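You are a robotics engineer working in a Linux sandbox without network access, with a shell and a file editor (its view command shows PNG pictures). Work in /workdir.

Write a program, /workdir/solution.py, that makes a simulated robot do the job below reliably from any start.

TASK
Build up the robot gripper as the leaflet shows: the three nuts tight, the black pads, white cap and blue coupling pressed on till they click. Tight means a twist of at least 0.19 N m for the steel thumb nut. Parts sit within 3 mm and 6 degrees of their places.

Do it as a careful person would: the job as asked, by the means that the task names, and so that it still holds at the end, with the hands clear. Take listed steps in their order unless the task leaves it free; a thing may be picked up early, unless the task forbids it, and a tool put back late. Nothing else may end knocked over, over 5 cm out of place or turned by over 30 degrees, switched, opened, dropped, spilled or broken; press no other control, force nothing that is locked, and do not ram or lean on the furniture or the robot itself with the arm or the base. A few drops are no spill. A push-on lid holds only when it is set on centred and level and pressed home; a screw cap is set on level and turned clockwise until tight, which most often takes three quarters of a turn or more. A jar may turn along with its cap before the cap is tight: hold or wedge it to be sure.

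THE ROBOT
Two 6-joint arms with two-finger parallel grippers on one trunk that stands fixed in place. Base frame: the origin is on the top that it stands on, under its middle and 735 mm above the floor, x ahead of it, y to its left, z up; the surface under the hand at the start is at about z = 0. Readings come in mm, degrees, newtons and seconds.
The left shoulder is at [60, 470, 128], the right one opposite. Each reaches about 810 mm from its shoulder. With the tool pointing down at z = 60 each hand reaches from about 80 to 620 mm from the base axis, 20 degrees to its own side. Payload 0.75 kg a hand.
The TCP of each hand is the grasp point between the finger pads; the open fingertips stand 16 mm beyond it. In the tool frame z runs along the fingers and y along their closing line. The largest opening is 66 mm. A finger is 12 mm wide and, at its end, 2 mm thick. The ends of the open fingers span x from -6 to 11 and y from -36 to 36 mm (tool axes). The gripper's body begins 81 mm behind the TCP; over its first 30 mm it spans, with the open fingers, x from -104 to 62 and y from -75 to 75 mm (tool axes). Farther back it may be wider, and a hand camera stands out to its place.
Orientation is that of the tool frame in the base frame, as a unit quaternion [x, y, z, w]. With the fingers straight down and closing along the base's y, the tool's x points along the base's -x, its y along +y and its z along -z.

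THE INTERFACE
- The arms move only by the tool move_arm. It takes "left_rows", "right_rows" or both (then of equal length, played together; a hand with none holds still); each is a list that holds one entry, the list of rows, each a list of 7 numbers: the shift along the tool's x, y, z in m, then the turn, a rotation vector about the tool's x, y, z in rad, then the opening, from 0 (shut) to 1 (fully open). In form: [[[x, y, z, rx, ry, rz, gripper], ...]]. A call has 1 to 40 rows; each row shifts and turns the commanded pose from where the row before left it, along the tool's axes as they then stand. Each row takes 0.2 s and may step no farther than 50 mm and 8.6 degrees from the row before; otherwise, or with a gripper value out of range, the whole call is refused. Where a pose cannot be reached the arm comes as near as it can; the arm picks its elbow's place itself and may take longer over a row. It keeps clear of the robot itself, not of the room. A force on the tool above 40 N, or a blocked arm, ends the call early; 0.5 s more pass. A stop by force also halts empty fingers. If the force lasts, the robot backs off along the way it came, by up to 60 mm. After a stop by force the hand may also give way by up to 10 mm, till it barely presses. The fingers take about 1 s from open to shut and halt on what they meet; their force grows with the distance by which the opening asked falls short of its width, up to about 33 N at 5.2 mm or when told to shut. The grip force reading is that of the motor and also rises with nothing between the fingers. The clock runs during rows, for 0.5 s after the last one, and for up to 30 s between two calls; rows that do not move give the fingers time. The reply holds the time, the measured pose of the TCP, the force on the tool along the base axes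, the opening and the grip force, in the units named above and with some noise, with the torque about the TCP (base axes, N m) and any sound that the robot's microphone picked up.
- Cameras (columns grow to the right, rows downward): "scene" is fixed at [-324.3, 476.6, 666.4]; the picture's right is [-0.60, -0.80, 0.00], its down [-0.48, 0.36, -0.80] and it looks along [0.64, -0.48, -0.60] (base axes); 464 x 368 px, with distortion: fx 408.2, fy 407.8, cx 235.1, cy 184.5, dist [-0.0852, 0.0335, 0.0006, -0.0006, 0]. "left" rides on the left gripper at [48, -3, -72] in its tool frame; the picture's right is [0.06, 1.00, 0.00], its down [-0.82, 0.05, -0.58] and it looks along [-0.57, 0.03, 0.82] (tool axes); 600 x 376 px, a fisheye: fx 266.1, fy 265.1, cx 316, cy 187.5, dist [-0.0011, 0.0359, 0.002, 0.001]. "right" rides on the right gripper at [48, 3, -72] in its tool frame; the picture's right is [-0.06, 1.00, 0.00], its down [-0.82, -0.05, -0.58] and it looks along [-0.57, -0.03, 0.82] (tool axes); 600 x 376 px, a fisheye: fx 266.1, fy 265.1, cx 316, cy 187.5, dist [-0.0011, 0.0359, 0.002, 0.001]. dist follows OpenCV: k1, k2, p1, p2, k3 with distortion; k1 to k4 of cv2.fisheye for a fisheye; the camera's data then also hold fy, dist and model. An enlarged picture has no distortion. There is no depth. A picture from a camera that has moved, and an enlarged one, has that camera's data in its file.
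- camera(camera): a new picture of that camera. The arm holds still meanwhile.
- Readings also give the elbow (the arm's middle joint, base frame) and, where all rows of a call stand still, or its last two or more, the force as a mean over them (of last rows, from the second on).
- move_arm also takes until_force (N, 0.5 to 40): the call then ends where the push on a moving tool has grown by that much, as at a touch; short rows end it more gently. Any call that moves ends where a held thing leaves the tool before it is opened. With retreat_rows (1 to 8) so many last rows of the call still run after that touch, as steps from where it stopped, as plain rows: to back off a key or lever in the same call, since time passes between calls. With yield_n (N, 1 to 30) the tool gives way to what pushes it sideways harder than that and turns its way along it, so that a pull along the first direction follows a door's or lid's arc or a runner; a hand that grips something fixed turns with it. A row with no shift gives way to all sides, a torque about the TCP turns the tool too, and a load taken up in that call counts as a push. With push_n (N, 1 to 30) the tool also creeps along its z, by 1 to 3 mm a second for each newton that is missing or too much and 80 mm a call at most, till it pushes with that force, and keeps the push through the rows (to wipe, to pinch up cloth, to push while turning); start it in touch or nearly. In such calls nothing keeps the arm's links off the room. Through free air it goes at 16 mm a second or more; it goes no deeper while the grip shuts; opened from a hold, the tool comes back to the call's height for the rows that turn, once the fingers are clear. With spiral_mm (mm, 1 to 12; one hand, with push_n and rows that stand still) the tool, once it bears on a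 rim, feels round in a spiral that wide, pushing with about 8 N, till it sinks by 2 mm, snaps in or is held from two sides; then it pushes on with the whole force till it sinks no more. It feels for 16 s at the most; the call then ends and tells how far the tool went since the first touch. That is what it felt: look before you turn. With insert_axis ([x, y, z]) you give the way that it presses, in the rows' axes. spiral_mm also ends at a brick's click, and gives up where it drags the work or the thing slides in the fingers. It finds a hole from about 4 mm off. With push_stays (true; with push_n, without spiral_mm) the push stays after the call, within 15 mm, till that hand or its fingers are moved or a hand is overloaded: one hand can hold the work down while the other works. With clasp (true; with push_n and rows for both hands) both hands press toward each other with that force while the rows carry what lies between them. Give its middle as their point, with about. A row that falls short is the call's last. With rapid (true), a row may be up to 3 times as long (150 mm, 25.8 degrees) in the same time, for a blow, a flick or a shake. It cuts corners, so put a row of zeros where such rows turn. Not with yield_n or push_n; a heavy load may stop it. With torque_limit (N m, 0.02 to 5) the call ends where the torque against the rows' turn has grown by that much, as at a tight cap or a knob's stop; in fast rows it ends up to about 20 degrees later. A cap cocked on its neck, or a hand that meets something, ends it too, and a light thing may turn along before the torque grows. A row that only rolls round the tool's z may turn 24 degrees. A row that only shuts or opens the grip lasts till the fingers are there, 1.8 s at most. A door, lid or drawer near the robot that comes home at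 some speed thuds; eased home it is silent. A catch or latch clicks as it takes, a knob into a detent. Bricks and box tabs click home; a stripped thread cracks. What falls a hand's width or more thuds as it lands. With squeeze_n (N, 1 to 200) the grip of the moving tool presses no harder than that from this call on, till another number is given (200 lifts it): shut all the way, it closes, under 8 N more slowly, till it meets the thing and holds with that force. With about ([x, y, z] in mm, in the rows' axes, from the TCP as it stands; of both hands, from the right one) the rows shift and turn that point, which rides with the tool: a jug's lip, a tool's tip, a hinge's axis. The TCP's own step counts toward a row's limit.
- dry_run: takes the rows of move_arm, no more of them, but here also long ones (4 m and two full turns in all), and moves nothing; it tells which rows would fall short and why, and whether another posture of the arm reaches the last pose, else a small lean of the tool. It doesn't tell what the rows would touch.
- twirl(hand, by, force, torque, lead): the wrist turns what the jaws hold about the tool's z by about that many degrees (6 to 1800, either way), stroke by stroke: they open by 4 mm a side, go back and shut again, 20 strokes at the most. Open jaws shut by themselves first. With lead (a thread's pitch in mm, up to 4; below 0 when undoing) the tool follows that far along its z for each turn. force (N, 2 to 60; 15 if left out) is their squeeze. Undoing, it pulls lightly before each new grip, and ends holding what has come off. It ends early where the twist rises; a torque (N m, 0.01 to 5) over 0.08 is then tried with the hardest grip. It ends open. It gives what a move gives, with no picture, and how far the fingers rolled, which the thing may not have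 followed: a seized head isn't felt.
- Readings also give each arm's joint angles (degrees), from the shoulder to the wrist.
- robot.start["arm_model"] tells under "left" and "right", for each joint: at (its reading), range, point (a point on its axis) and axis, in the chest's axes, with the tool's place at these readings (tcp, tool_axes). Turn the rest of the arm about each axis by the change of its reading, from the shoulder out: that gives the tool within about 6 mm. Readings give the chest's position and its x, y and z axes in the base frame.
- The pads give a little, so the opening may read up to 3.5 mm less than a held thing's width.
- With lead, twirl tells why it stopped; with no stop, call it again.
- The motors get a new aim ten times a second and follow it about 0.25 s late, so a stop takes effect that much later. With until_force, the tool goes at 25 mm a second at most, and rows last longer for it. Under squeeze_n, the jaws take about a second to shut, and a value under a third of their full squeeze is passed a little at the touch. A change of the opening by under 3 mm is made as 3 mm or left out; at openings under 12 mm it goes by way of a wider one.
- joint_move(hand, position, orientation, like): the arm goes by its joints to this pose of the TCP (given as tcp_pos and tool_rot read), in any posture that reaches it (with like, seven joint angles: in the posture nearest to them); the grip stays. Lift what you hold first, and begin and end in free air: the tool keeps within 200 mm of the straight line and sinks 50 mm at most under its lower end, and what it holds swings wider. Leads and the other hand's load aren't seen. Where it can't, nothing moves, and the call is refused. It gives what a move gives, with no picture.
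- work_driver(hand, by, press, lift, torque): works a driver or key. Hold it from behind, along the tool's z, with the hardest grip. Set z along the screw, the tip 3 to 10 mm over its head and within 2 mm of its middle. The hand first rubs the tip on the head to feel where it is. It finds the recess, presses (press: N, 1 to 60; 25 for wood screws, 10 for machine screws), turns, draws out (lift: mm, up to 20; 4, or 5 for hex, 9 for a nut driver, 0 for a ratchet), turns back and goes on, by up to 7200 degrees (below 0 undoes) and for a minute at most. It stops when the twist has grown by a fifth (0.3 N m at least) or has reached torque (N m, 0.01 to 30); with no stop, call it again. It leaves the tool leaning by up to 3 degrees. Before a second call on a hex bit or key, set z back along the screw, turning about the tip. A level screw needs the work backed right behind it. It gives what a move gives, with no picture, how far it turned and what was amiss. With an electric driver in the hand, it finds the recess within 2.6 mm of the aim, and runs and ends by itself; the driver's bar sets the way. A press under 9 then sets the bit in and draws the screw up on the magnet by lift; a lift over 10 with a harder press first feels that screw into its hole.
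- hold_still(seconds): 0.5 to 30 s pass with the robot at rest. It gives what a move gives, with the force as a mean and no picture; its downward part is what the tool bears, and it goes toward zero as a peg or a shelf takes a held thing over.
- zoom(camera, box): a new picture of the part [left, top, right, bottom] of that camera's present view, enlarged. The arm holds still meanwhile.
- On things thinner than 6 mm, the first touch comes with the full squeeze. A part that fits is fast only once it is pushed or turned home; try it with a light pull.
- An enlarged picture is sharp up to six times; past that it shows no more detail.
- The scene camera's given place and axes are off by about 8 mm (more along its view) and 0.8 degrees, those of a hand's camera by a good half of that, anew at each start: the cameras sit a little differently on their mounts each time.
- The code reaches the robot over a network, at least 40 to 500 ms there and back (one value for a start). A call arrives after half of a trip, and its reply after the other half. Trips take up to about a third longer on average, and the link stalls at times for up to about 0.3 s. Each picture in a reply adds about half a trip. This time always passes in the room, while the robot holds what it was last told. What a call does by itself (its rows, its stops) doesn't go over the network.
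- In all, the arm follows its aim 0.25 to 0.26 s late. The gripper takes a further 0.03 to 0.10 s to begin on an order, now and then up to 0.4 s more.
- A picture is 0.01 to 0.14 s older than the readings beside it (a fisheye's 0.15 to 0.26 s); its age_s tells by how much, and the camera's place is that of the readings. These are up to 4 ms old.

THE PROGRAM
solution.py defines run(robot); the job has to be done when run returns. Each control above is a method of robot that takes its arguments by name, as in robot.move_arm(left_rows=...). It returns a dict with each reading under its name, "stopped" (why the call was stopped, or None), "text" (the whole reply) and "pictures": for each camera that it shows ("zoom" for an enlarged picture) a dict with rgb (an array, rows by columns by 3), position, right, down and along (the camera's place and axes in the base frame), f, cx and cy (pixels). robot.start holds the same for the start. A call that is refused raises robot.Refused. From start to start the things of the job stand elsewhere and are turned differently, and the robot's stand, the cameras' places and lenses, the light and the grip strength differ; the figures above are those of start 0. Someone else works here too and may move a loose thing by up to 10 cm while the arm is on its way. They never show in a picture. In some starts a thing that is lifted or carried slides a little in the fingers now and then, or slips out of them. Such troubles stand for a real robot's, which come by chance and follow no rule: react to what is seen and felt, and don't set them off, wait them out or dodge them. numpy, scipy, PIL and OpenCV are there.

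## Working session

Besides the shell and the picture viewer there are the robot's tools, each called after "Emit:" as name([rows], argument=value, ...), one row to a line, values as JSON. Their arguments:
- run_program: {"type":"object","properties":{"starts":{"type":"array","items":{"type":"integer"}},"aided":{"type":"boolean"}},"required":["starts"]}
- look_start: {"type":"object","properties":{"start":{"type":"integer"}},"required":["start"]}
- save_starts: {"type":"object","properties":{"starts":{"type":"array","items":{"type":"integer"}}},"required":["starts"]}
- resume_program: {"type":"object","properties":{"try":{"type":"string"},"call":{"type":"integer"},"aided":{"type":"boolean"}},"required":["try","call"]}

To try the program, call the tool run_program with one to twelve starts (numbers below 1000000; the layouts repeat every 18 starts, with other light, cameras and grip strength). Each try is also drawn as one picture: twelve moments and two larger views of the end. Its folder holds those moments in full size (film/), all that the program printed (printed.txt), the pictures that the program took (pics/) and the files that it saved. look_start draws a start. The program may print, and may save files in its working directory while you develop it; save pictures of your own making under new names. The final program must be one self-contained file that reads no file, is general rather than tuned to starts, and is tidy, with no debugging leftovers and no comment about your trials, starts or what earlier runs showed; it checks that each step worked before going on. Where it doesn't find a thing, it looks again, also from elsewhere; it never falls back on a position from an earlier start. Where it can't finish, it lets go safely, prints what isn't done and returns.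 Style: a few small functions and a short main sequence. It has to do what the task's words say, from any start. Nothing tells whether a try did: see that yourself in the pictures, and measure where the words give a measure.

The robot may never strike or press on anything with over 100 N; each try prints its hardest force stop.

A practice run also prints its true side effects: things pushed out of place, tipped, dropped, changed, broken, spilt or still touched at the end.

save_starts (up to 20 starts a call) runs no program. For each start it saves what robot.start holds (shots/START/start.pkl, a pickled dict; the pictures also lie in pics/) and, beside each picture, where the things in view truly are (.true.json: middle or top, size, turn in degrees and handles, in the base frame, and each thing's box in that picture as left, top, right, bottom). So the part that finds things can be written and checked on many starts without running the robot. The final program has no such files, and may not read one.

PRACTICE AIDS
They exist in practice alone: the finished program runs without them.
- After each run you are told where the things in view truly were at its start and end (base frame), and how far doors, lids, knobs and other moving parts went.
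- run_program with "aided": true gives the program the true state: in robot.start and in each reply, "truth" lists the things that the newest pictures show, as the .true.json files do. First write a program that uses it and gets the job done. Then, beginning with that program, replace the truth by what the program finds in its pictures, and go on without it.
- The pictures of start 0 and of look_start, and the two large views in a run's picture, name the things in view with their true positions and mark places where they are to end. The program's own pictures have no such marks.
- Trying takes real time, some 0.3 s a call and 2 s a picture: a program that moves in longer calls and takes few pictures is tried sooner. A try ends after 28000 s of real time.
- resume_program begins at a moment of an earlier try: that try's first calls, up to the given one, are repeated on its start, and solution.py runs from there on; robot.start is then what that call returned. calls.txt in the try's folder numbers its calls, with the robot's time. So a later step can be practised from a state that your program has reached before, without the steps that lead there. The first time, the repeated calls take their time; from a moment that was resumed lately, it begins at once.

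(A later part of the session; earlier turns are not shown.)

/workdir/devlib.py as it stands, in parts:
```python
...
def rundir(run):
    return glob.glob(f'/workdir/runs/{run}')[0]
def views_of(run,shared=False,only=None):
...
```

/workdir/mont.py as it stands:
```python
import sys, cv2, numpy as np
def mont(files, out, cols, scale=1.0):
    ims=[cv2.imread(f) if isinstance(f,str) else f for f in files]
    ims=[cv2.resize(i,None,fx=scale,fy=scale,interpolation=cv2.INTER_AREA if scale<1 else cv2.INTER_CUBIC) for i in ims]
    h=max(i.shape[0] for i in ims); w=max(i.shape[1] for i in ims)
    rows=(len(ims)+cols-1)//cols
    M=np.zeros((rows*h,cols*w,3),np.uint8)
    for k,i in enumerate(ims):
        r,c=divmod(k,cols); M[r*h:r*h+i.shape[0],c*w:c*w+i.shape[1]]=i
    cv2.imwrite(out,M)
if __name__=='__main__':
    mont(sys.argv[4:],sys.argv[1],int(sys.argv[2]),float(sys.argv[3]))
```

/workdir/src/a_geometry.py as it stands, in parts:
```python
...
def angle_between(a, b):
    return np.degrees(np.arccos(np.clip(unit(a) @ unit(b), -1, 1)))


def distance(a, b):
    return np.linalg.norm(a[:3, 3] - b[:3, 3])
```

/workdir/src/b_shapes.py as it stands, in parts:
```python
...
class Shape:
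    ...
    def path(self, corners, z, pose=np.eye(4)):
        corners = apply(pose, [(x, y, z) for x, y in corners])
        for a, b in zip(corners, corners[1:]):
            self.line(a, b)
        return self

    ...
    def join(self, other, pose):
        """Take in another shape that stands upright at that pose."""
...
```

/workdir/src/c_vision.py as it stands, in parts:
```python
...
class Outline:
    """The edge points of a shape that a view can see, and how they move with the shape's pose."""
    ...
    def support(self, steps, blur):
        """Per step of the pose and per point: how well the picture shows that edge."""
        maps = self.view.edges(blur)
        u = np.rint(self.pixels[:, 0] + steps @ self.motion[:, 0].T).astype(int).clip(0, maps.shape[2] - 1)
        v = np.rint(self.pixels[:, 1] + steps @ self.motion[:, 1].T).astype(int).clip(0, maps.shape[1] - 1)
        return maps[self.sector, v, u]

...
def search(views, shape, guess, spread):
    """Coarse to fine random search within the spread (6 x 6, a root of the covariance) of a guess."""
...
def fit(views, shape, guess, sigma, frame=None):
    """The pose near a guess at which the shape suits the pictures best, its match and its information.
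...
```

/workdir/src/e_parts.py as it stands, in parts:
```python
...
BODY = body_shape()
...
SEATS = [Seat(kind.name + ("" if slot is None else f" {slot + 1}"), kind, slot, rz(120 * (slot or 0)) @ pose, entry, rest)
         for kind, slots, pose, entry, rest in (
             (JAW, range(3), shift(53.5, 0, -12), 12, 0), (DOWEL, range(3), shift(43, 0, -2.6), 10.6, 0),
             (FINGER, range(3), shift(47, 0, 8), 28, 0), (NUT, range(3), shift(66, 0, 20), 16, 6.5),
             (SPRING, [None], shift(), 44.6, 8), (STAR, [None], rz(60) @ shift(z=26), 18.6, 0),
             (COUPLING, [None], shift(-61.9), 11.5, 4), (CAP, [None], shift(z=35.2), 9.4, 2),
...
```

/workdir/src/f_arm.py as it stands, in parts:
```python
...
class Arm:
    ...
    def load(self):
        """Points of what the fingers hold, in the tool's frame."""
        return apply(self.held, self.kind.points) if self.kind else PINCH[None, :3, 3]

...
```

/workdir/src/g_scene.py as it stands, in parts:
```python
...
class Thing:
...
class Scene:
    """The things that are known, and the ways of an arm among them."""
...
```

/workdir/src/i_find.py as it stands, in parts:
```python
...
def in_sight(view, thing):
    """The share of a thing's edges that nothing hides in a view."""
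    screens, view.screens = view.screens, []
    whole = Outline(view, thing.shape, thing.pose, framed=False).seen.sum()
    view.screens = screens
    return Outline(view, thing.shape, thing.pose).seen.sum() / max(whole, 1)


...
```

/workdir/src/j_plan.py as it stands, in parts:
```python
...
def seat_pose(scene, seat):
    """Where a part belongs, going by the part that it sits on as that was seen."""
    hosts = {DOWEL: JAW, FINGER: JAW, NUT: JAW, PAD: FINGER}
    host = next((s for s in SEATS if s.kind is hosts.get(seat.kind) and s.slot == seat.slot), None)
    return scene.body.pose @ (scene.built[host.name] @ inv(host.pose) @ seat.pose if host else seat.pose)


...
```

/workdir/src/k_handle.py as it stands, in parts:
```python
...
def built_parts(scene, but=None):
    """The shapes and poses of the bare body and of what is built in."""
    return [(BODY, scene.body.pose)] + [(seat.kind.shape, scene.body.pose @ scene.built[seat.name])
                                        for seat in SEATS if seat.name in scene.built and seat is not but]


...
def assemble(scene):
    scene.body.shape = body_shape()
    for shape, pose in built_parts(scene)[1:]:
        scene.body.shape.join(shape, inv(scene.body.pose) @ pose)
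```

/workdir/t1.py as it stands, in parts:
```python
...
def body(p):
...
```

```bash
cd /workdir && cat > t31.py <<'EOF'
from devlib import *
import collections
res=collections.defaultdict(list)
def telltale(view,scene,shape,pose,gap):
    own=Outline(view,shape,pose); screens,view.screens=view.screens,[]
    old=Outline(view,scene.body.shape,scene.body.pose); view.screens=screens
    near=(np.linalg.norm(own.pixels[:,None]-old.pixels,axis=2)<gap*view.f/distance(view.pose,pose))&(np.abs(own.normals@old.normals.T)>0.85)
    keep=~near.any(1)
    return own.support(np.zeros((1,6)),1.5)[0][keep].sum()/(keep.sum()+3), keep.mean()
for run in sys.argv[1:]:
  for k in range(0,20):
    f=rundir(run)+f'/ck_{k}.pkl'
    if not os.path.exists(f): continue
    st=pickle.load(open(f,'rb')); vs=views_of(run,only={st['call']} if k else {38,40,42,44,46})
    for v in vs:
      sc=Scene([]); sc.body=Thing(BODY,st['body']); sc.built=dict(st['built'])
      if not k:
          v.arm.errors=st['arms'][v.arm.side]['errors']; v.place(); sc.body.pose=fit([v],BODY,st['body'],[2,2,2,.5,.5,1])[0]
      last=list(sc.built)[-1] if k else None; nxt=next((s.kind for s in SEATS if s.name not in sc.built),None)
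      for seat in SEATS:
        if seat.name==last or (seat.kind is nxt and seat.name not in st['built']):
            sc.built={n:p for n,p in st['built'].items() if n!=seat.name}; assemble(sc)
            v.screens=v.screens[:1]+built_parts(sc,seat)
            place=seat_pose(sc,seat)
            if in_sight(v,Thing(seat.kind.shape,place))<0.45: continue
            pose,score,_=fit([v],seat.kind.shape,place,[0.6,0.6,3,1,1,2])
            lean=angle_between(v.pose[:3,3]-place[:3,3],[0,0,1])
            a,b=telltale(v,sc,seat.kind.shape,pose,1.5)
            res[seat.kind.name,seat.name==last].append(f'{a:.2f}/{b:.1f}/{lean:.0f}')
for k in sorted(res): print(k,' '.join(sorted(res[k],reverse=not k[1])[:14]))
EOF
python3 t31.py 026_start3 026_start1 026_start0 026_start2 025_start4 2>&1 | cut -c1-330
```

```text
('base jaw', False) 0.47/0.9/21 0.42/0.7/25 0.39/0.6/24 0.37/0.7/26 0.36/0.4/6 0.36/0.4/17 0.35/0.8/16 0.35/0.7/26 0.35/0.6/18 0.34/0.7/17 0.32/0.7/18 0.32/0.5/7 0.32/0.5/6 0.29/0.8/31
('base jaw', True) 0.69/0.6/26 0.74/0.7/19 0.75/0.7/19 0.76/0.6/26 0.78/0.6/15 0.78/0.6/21 0.78/0.6/22 0.78/0.7/20 0.79/0.6/20 0.80/0.6/20 0.82/0.6/23 0.84/0.6/11
('black pad', False) 0.57/0.7/9 0.53/0.6/6 0.51/0.7/7 0.44/0.7/14 0.41/1.0/61 0.36/0.9/61 0.22/0.8/36 0.20/1.0/64 0.19/0.8/31 0.13/0.5/9 0.12/0.7/24 0.09/0.7/30 0.09/0.6/30 0.01/0.6/24
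('black pad', True) 0.50/0.9/55 0.65/0.7/54 0.67/0.6/11 0.74/0.6/57 0.74/0.7/54 0.77/0.6/57 0.78/0.6/21 0.83/0.7/16
('blue coupling', False) 0.05/1.0/21
('blue coupling', True) 0.80/0.9/60 0.81/0.8/59 0.81/0.9/57 0.82/0.9/60
('brass dowel', False) 0.65/0.6/24 0.52/0.5/21 0.44/0.6/16 0.42/0.4/16 0.41/0.4/46
('brass dowel', True) 0.71/0.8/20 0.72/0.9/33 0.76/0.8/20 0.77/0.7/19 0.77/0.7/20 0.78/0.8/21 0.79/0.8/18 0.79/0.8/19 0.79/0.8/20 0.79/0.9/26 0.80/0.7/22 0.82/0.8/21
('red finger', False) 0.17/0.8/48 0.16/0.7/49 0.14/0.7/49 0.14/0.7/47 0.14/0.7/46 0.14/0.7/45 0.14/0.6/47 0.13/0.7/50 0.12/0.7/48 0.09/0.5/37 0.08/0.8/47 0.08/0.6/23 0.07/0.5/30 0.05/0.6/23
('red finger', True) 0.81/0.6/25 0.82/0.5/17 0.83/0.5/16 0.84/0.6/20 0.84/0.7/19 0.85/0.7/22 0.86/0.5/23 0.86/0.6/22 0.86/0.7/16 0.86/0.7/22 0.87/0.6/21 0.88/0.6/17
('spring', False) 0.19/1.0/25 0.13/0.8/21 0.09/1.0/23 0.06/1.0/28
('spring', True) 0.77/1.0/17 0.77/1.0/19 0.83/1.0/21 0.86/0.9/31
('thumb nut', False) 0.22/0.7/10 0.13/0.7/13 0.12/0.6/7 0.12/0.6/12
('thumb nut', True) 0.78/0.9/23 0.82/0.9/21 0.84/0.9/22 0.86/0.9/22 0.87/0.9/21 0.88/0.8/21 0.88/0.8/22 0.90/0.8/21 0.90/0.8/22 0.91/0.8/22 0.91/0.8/23 0.92/0.9/21
('white cap', True) 0.76/0.8/21 0.79/0.7/21 0.79/0.8/22 0.84/0.9/29
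('yellow star', False) 0.10/0.9/23 0.10/0.8/38 0.07/0.8/26 0.06/0.9/21
('yellow star', True) 0.87/0.9/32 0.88/0.9/34 0.92/0.8/13
```

```bash
cd /workdir && cat mont.py; grep -E 'patch' runs/026_start11/log.txt | grep -E '\[ ?2[567][0-9]\. +-1[12][0-9]\.\]' | cut -c1-130 | head -30; python3 - <<'EOF'
from devlib import *
vs=views_of('026_start11',only={833,1030,1036,1060,1064,324,328,334})
print([v.n for v in vs])
mont([v.rgb for v in vs],'v/a.png',4)
EOF
```

```text
import sys, cv2, numpy as np
def mont(files, out, cols, scale=1.0):
    ims=[cv2.imread(f) if isinstance(f,str) else f for f in files]
    ims=[cv2.resize(i,None,fx=scale,fy=scale,interpolation=cv2.INTER_AREA if scale<1 else cv2.INTER_CUBIC) for i in ims]
    h=max(i.shape[0] for i in ims); w=max(i.shape[1] for i in ims)
    rows=(len(ims)+cols-1)//cols
    M=np.zeros((rows*h,cols*w,3),np.uint8)
    for k,i in enumerate(ims):
        r,c=divmod(k,cols); M[r*h:r*h+i.shape[0],c*w:c*w+i.shape[1]]=i
    cv2.imwrite(out,M)
if __name__=='__main__':
    mont(sys.argv[4:],sys.argv[1],int(sys.argv[2]),float(sys.argv[3]))
[69]    patch 26 [ 264. -125.] 886 black pad 0.66 0.98 (np.float64(0.9), 0.53, 1.0)
[69]    patch 32 [ 263. -124.] 530 black pad 0.66 1.0 (np.float64(0.83), 0.55, 1.0)
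[322]    patch 293 [ 266. -128.] 284 spring 0.61 0.72 (np.float64(0.93), 0.72, 1.0)
[322]    patch 314 [ 265. -126.] 745 black pad 0.68 0.63 (np.float64(0.88), 0.55, 1.0)
[322]    patch 318 [ 262. -128.] 452 black pad 0.69 0.94 (np.float64(0.77), 0.52, 1.0)
[322]    patch 320 [ 264. -125.] 566 black pad 0.64 0.93 (np.float64(0.8), 0.55, 0.93)
[322]    patch 320 [ 251. -111.] 40 black pad 0.63 1.0 (np.float64(0.83), 0.56, 1.0)
[322]    patch 322 [ 265. -123.] 557 black pad 0.68 0.96 (np.float64(0.76), 0.55, 1.0)
[398]    patch 390 [ 264. -125.] 786 black pad 0.66 0.8 (np.float64(0.88), 0.55, 1.0)
[398]    patch 394 [ 261. -126.] 504 black pad 0.66 1.0 (np.float64(0.81), 0.58, 1.0)
[398]    patch 396 [ 263. -125.] 545 thumb nut 0.7 1.0 (np.float64(0.88), 0.61, 0.89)
[398]    patch 396 [ 250. -111.] 43 black pad 0.62 1.0 (np.float64(0.84), 0.58, 1.0)
[398]    patch 398 [ 253. -110.] 57 spring 0.56 0.17 (np.float64(0.3), 1.82, 0.86)
[577]    patch 577 [ 256. -116.] 115 thumb nut 0.53 0.18 (np.float64(0.7), 0.67, 0.52)
[712]    patch 712 [ 267. -127.] 1020 thumb nut 0.55 0.82 (np.float64(0.76), 1.12, 0.98)
[833]    patch 833 [ 264. -126.] 616 black pad 0.66 1.0 (np.float64(0.89), 0.58, 1.0)
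[837]    patch 837 [ 264. -126.] 608 thumb nut 0.63 1.0 (np.float64(0.9), 0.61, 0.89)
[837]    patch 837 [ 251. -112.] 54 black pad 0.48 None (np.float64(0.82), 0.57, 0.97)
[980]    patch 972 [ 264. -125.] 1183 black pad 0.69 1.0 (np.float64(0.92), 0.53, 0.97)
[980]    patch 978 [ 263. -124.] 510 spring 0.51 1.0 (np.float64(0.93), 0.66, 0.89)
[980]    patch 978 [ 250. -110.] 41 spring 0.4 None (np.float64(0.23), 1.06, 1.0)
[1026]    patch 1018 [ 264. -125.] 771 black pad 0.67 0.78 (np.float64(0.87), 0.57, 1.0)
[1026]    patch 1024 [ 264. -125.] 569 thumb nut 0.69 1.0 (np.float64(0.87), 0.63, 0.86)
[1026]    patch 1024 [ 251. -112.] 46 black pad 0.64 1.0 (np.float64(0.83), 0.59, 1.0)
[1026]    patch 1026 [ 258. -115.] 276 black pad 0.54 0.28 (np.float64(0.73), 0.41, 0.87)
[1028]    patch 1028 [ 264. -125.] 573 thumb nut 0.7 1.0 (np.float64(0.89), 0.6, 0.84)
[1028]    patch 1028 [ 251. -112.] 49 black pad 0.67 1.0 (np.float64(0.86), 0.56, 1.0)
[1030]    patch 1030 [ 263. -125.] 616 black pad 0.65 1.0 (np.float64(0.87), 0.58, 1.0)
[1034]    patch 1034 [ 264. -125.] 603 thumb nut 0.69 1.0 (np.float64(0.87), 0.62, 0.86)
[1034]    patch 1034 [ 251. -112.] 48 black pad 0.62 1.0 (np.float64(0.83), 0.58, 1.0)
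[328, 334, 833, 1030, 1036, 1060, 1064]
```

View /workdir/v/a.png

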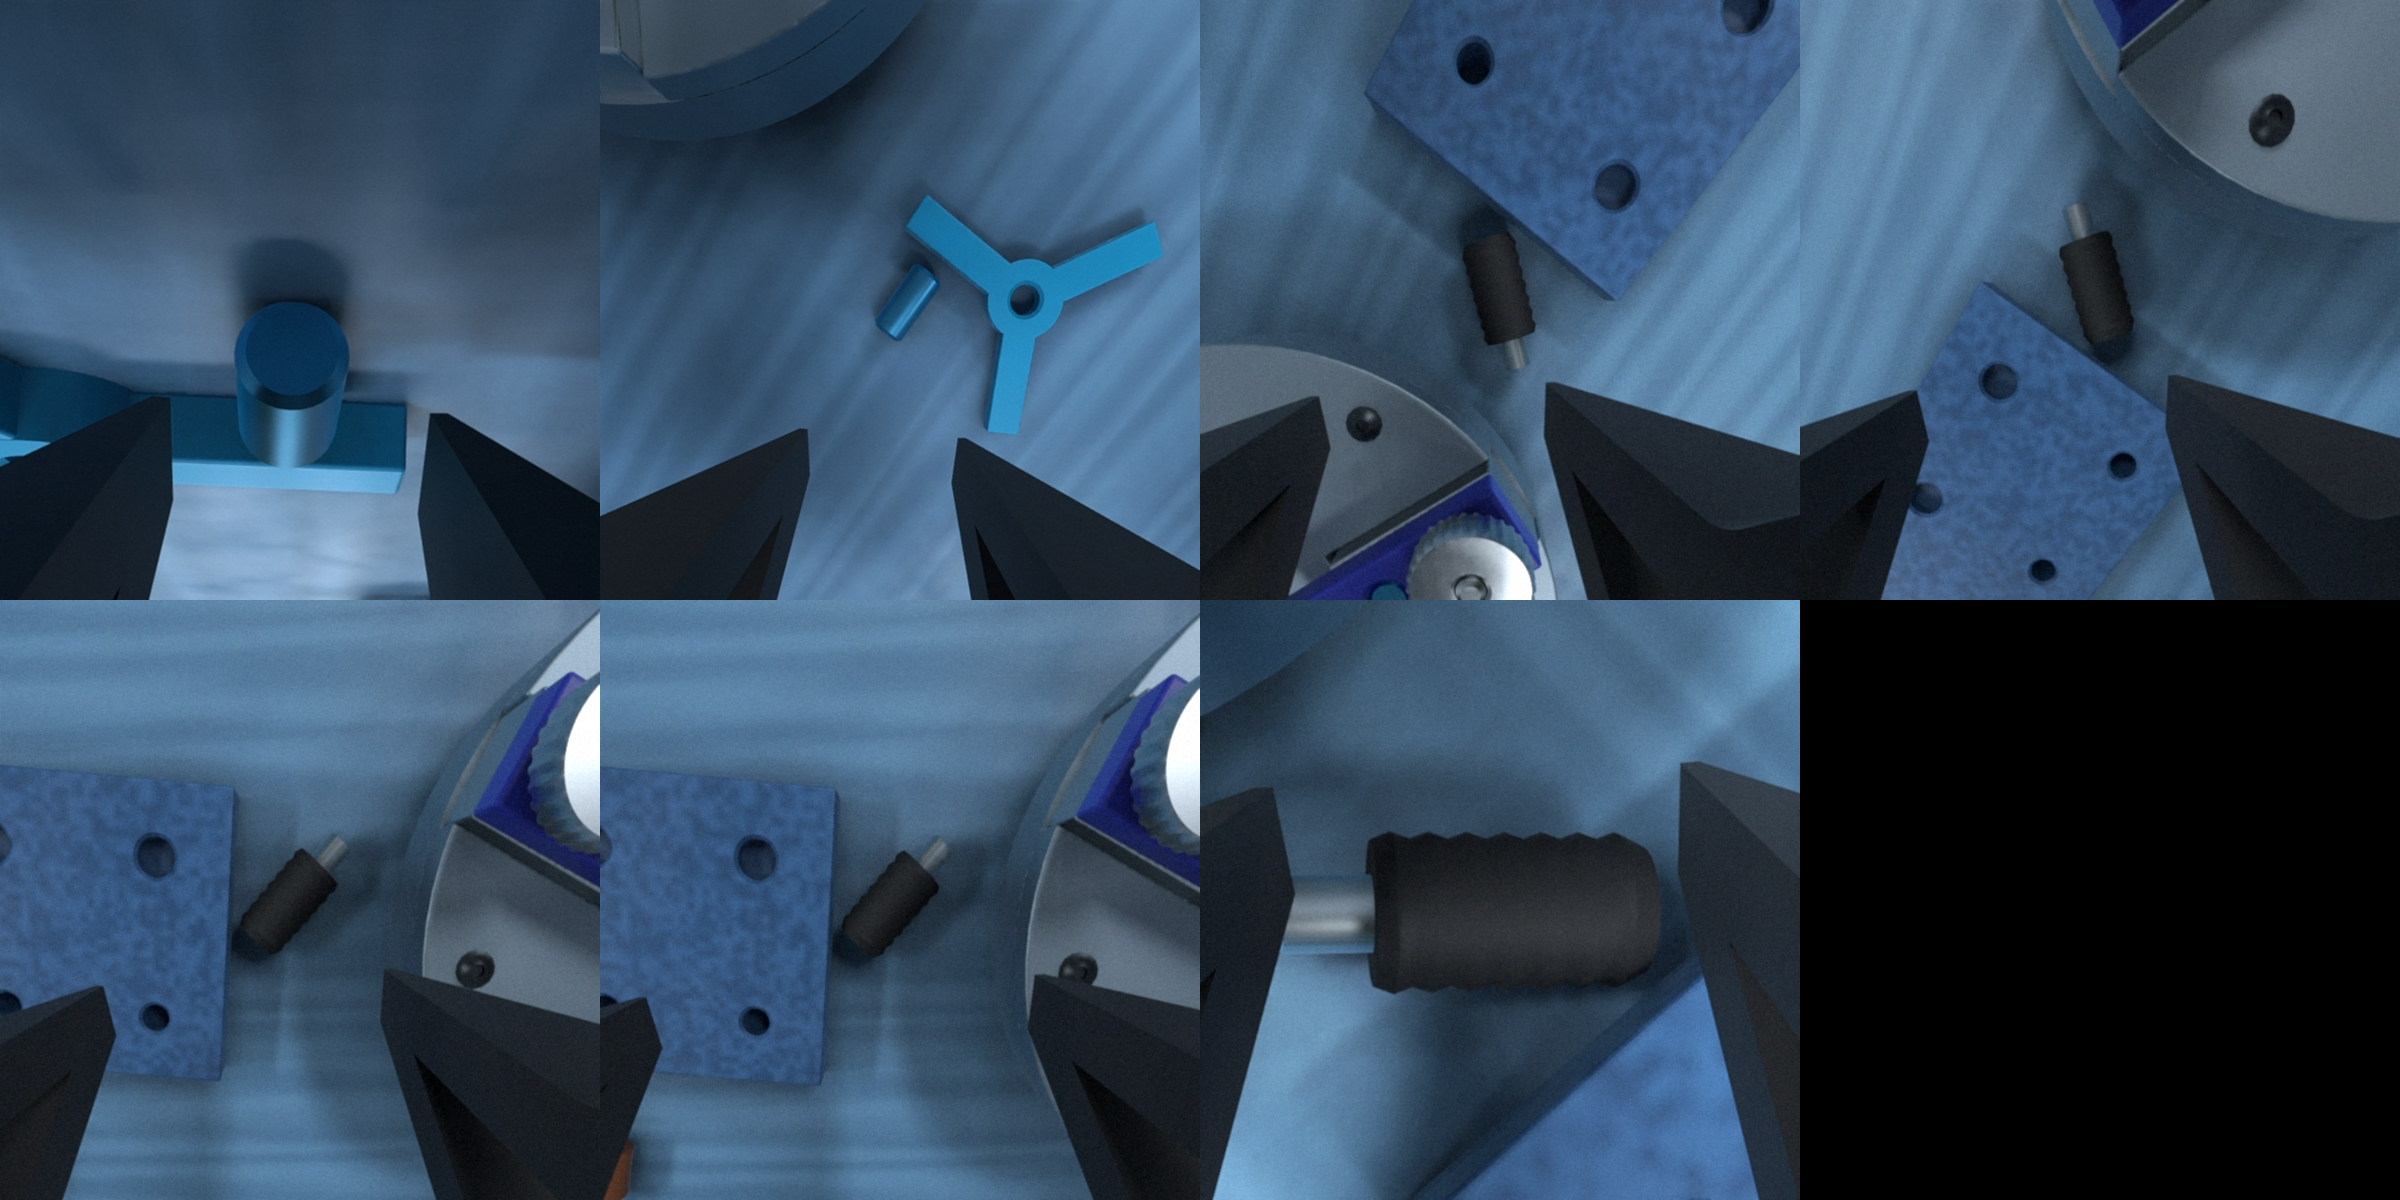

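```bash
cd /workdir && cat runs/02[2-6]*/log.txt | grep ' patch ' | sed 's/np.float64//g' | python3 -c "
import sys,re,collections,numpy as np
d=collections.defaultdict(list)
for l in sys.stdin:
    m=re.search(r'\] (\d+) ([a-z ]+) ([\d.]+) (\S+) \(\(([\d.]+)\), ([\d.]+), ([\d.]+)\)',l)
    if m and float(m[3])>0.72 and m[4]!='None' and float(m[4])>0.8: d[m[2]].append((float(m[5]),float(m[6])))
for k,v in d.items():
    v=np.array(v); print(k,len(v),'fill',np.percentile(v[:,0],[1,5,50]).round(2),'shade',np.percentile(v[:,1],[0,1,5,25,50,75,95,99,100]).round(2))
"
```

```text
yellow star 61 fill [0.92 0.95 0.98] shade [0.87 1.15 1.39 1.54 1.62 1.73 1.84 1.85 1.87]
spring 51 fill [0.44 0.46 0.71] shade [0.83 0.84 0.84 0.91 1.01 1.08 1.43 1.5  1.5 ]
red finger 112 fill [0.72 0.74 0.8 ] shade [0.47 0.48 0.5  0.55 0.59 0.63 0.75 0.89 0.93]
base jaw 76 fill [0.57 0.66 0.9 ] shade [0.93 0.94 1.04 1.22 1.36 1.5  1.93 2.29 2.55]
brass dowel 68 fill [0.85 0.86 0.92] shade [0.63 0.66 0.72 0.78 0.84 0.89 1.06 1.19 1.24]
black pad 161 fill [0.77 0.79 0.84] shade [0.32 0.33 0.34 0.4  0.42 0.44 0.5  0.53 0.57]
thumb nut 128 fill [0.49 0.64 0.76] shade [0.93 0.96 1.03 1.12 1.23 1.44 1.83 2.34 2.66]
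white cap 111 fill [0.74 0.78 0.92] shade [1.43 1.45 1.48 1.59 1.72 1.79 1.91 2.   2.05]
blue coupling 22 fill [0.62 0.62 0.72] shade [0.52 0.52 0.52 0.58 0.65 0.67 0.75 0.82 0.84]
```

```bash
cd /workdir && awk -F'[][]' '$2>=322 && $2<=352' runs/026_start11/log.txt | grep -vE 'patch|stops so' | sed 's/array//g; s/np.float64//g; s/  */ /g' | cut -c1-170; awk -F'[][]' '$2>=226 && $2<=292' runs/026_start11/log.txt | grep -vE 'patch|stops so|held|body' | sed 's/array//g; s/np.float64//g; s/  */ /g' | cut -c1-150
```

```text
[322] == brass dowel brass dowel 3 left 204 [165.19 49.8 5.13]
[325] seen 0.63 [164.02 45.64 5.49] left cost 166 g27 w10 take 66 tilt 45 open 12 put 74 tilt 45 open 8
[327] reach [ 0.02 -1.65 1.93] 0.46
[328] closer 0.44 [-0.27 -1.02 0.62 -0.45 0.05 -0.44] z 0.2
[328] MISHAP the part does not show under the fingers
[332] == brass dowel brass dowel 3 left 204 [165.51 46.86 5.09]
[334] seen 0.63 [164.04 45.86 5.46] left cost 167 g27 w10 take 66 tilt 45 open 12 put 74 tilt 45 open 8
[336] reach [ 1.85 -1.99 1.69] 0.72
[337] closer 0.51 [-0.87 -1.24 1.46 -2.05 0.06 -2.04] z 0.0
[338] reach [ 2.34 -1.89 1.83] 0.79
[339] reach [-2.23 -0.82 1.15] 0.25
[340] reach [ 1.1 0.16 -1.85] 0.28
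[341] reach [0.58 0.83 0.22] 0.27
[346] shut 0.0 of 10 24.7 off [ 4.58 -3.47 2.07]
[347] MISHAP the fingers have not closed on the part
[226] inspect [ 0.03 -0.13 -0.69 0.15 -0.06 0. ] 0.75
[226] record base jaw 2 [ 0.3 0.08 -0.01 0.02 -0. -0.65] 0.78
[226] record brass dowel 2 [ 0.33 -0.04 -0.01 0. 0. -0.6 ] 0.76
[226] CHECKPOINT 4 t 501.0 124.2 cpu 106 mem 338 20:54:27
[226] == brass dowel brass dowel 1 left 60 [266.15 71.13 10.87]
[228] seen 0.65 [265.52 70.93 10.27] left cost 62 g27 w10 take 19 tilt 16 open 12 put 16 tilt 16 open 8
[230] reach [1.51 0.77 0.78] 0.47
[231] closer 0.87 [-1.8 0.63 0.4 0.4 -0.19 -0.11] z -0.2
[232] reach [ 2.15 -0.45 -0.16] 0.25
[233] reach [-1.04 0.6 0.19] 0.2
[234] reach [1.29 2.52 0.08] 0.45
[235] reach [-0.75 -1.45 0.72] 0.35
[236] reach [-0.96 -0.88 0.94] 0.22
[237] reach [ 0.96 0.52 -0.38] 0.19
[239] shut 8.5 of 10 32.9 off [ 0.48 -0.6 -0.44]
[242] CHECKPOINT 4h t 544.0 124.2 cpu 120 mem 338 20:55:02
[244] reach [-0.09 -1.93 1.81] 0.42
[246] off [ 0.98 -0.96 11.65 -0.35 -1.02 -0.08]
[247] reach [-1.1 -2.55 0.2 ] 0.52
[248] reach [ 0.97 0.02 -0.8 ] 0.29
[249] reach [-0.06 0.29 -0.39] 0.45
[251] off [-0.28 -0.13 3.13 0.38 0.32 -0.02]
[252] lower 7.6 [-0.45 -0.83 10.27 0.45 0.03] [-0.9, 1.3, 4.0] 0
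[253] lower 3.6 [ 0.77 -3.82 10.29 0.02 -0.68] [1.0, -2.7, 11.6] 0
[253] BLOCKED
[256] off [-3.94 -0.91 2.76 0.18 7.31 -0.1 ]
[257] reach [0.4 0.59 0.92] 0.23
[258] reach [-0.03 -1.53 -0.42] 0.27
[259] reach [-0.33 1.85 -0.29] 0.25
[260] reach [ 1.24 -1.65 -0.45] 0.25
[261] reach [-0.83 -0.46 0.11] 0.28
[262] reach [-1.06 -0.07 0.65] 0.36
[264] off [-1. -1. 4.2 0.05 0.24 0.31]
[265] reach [-0.53 1.62 -0.91] 0.19
[266] reach [ 0.48 -0.23 -0.25] 0.27
[267] off [ 1.04 0.24 5.02 -0. -0.45 -0.23]
[268] reach [ 0.17 0.17 -1.57] 0.27
[269] off [-0.57 0.4 0.32 0.14 0.65 0. ]
[270] lower 7.6 [-0.99 -0.94 9.36 0.36 0.41] [1.3, -0.1, 2.2] 0
[271] lower 3.6 [-0.89 -1.28 6.73 0.29 0.31] [1.0, -1.0, 2.7] 0
[272] lower -1.5 [-0.39 -1.51 0.33 0.34 0.19] [0.6, -1.2, 7.5] 0
[272] CHECKPOINT 4i t 591.6 124.2 cpu 123 mem 338 20:55:44
[275] inspect [-0.46 -0.4 0.25 0.39 -0.15 -0. ] 0.69
[275] record base jaw 1 [ 0.13 0.23 0.01 -0. -0.01 0.13] 0.79
[275] record brass dowel 1 [ 0.33 0.15 0.01 0.01 -0. -0.44] 0.69
[275] CHECKPOINT 5 t 594.5 124.2 cpu 124 mem 338 20:55:48
```

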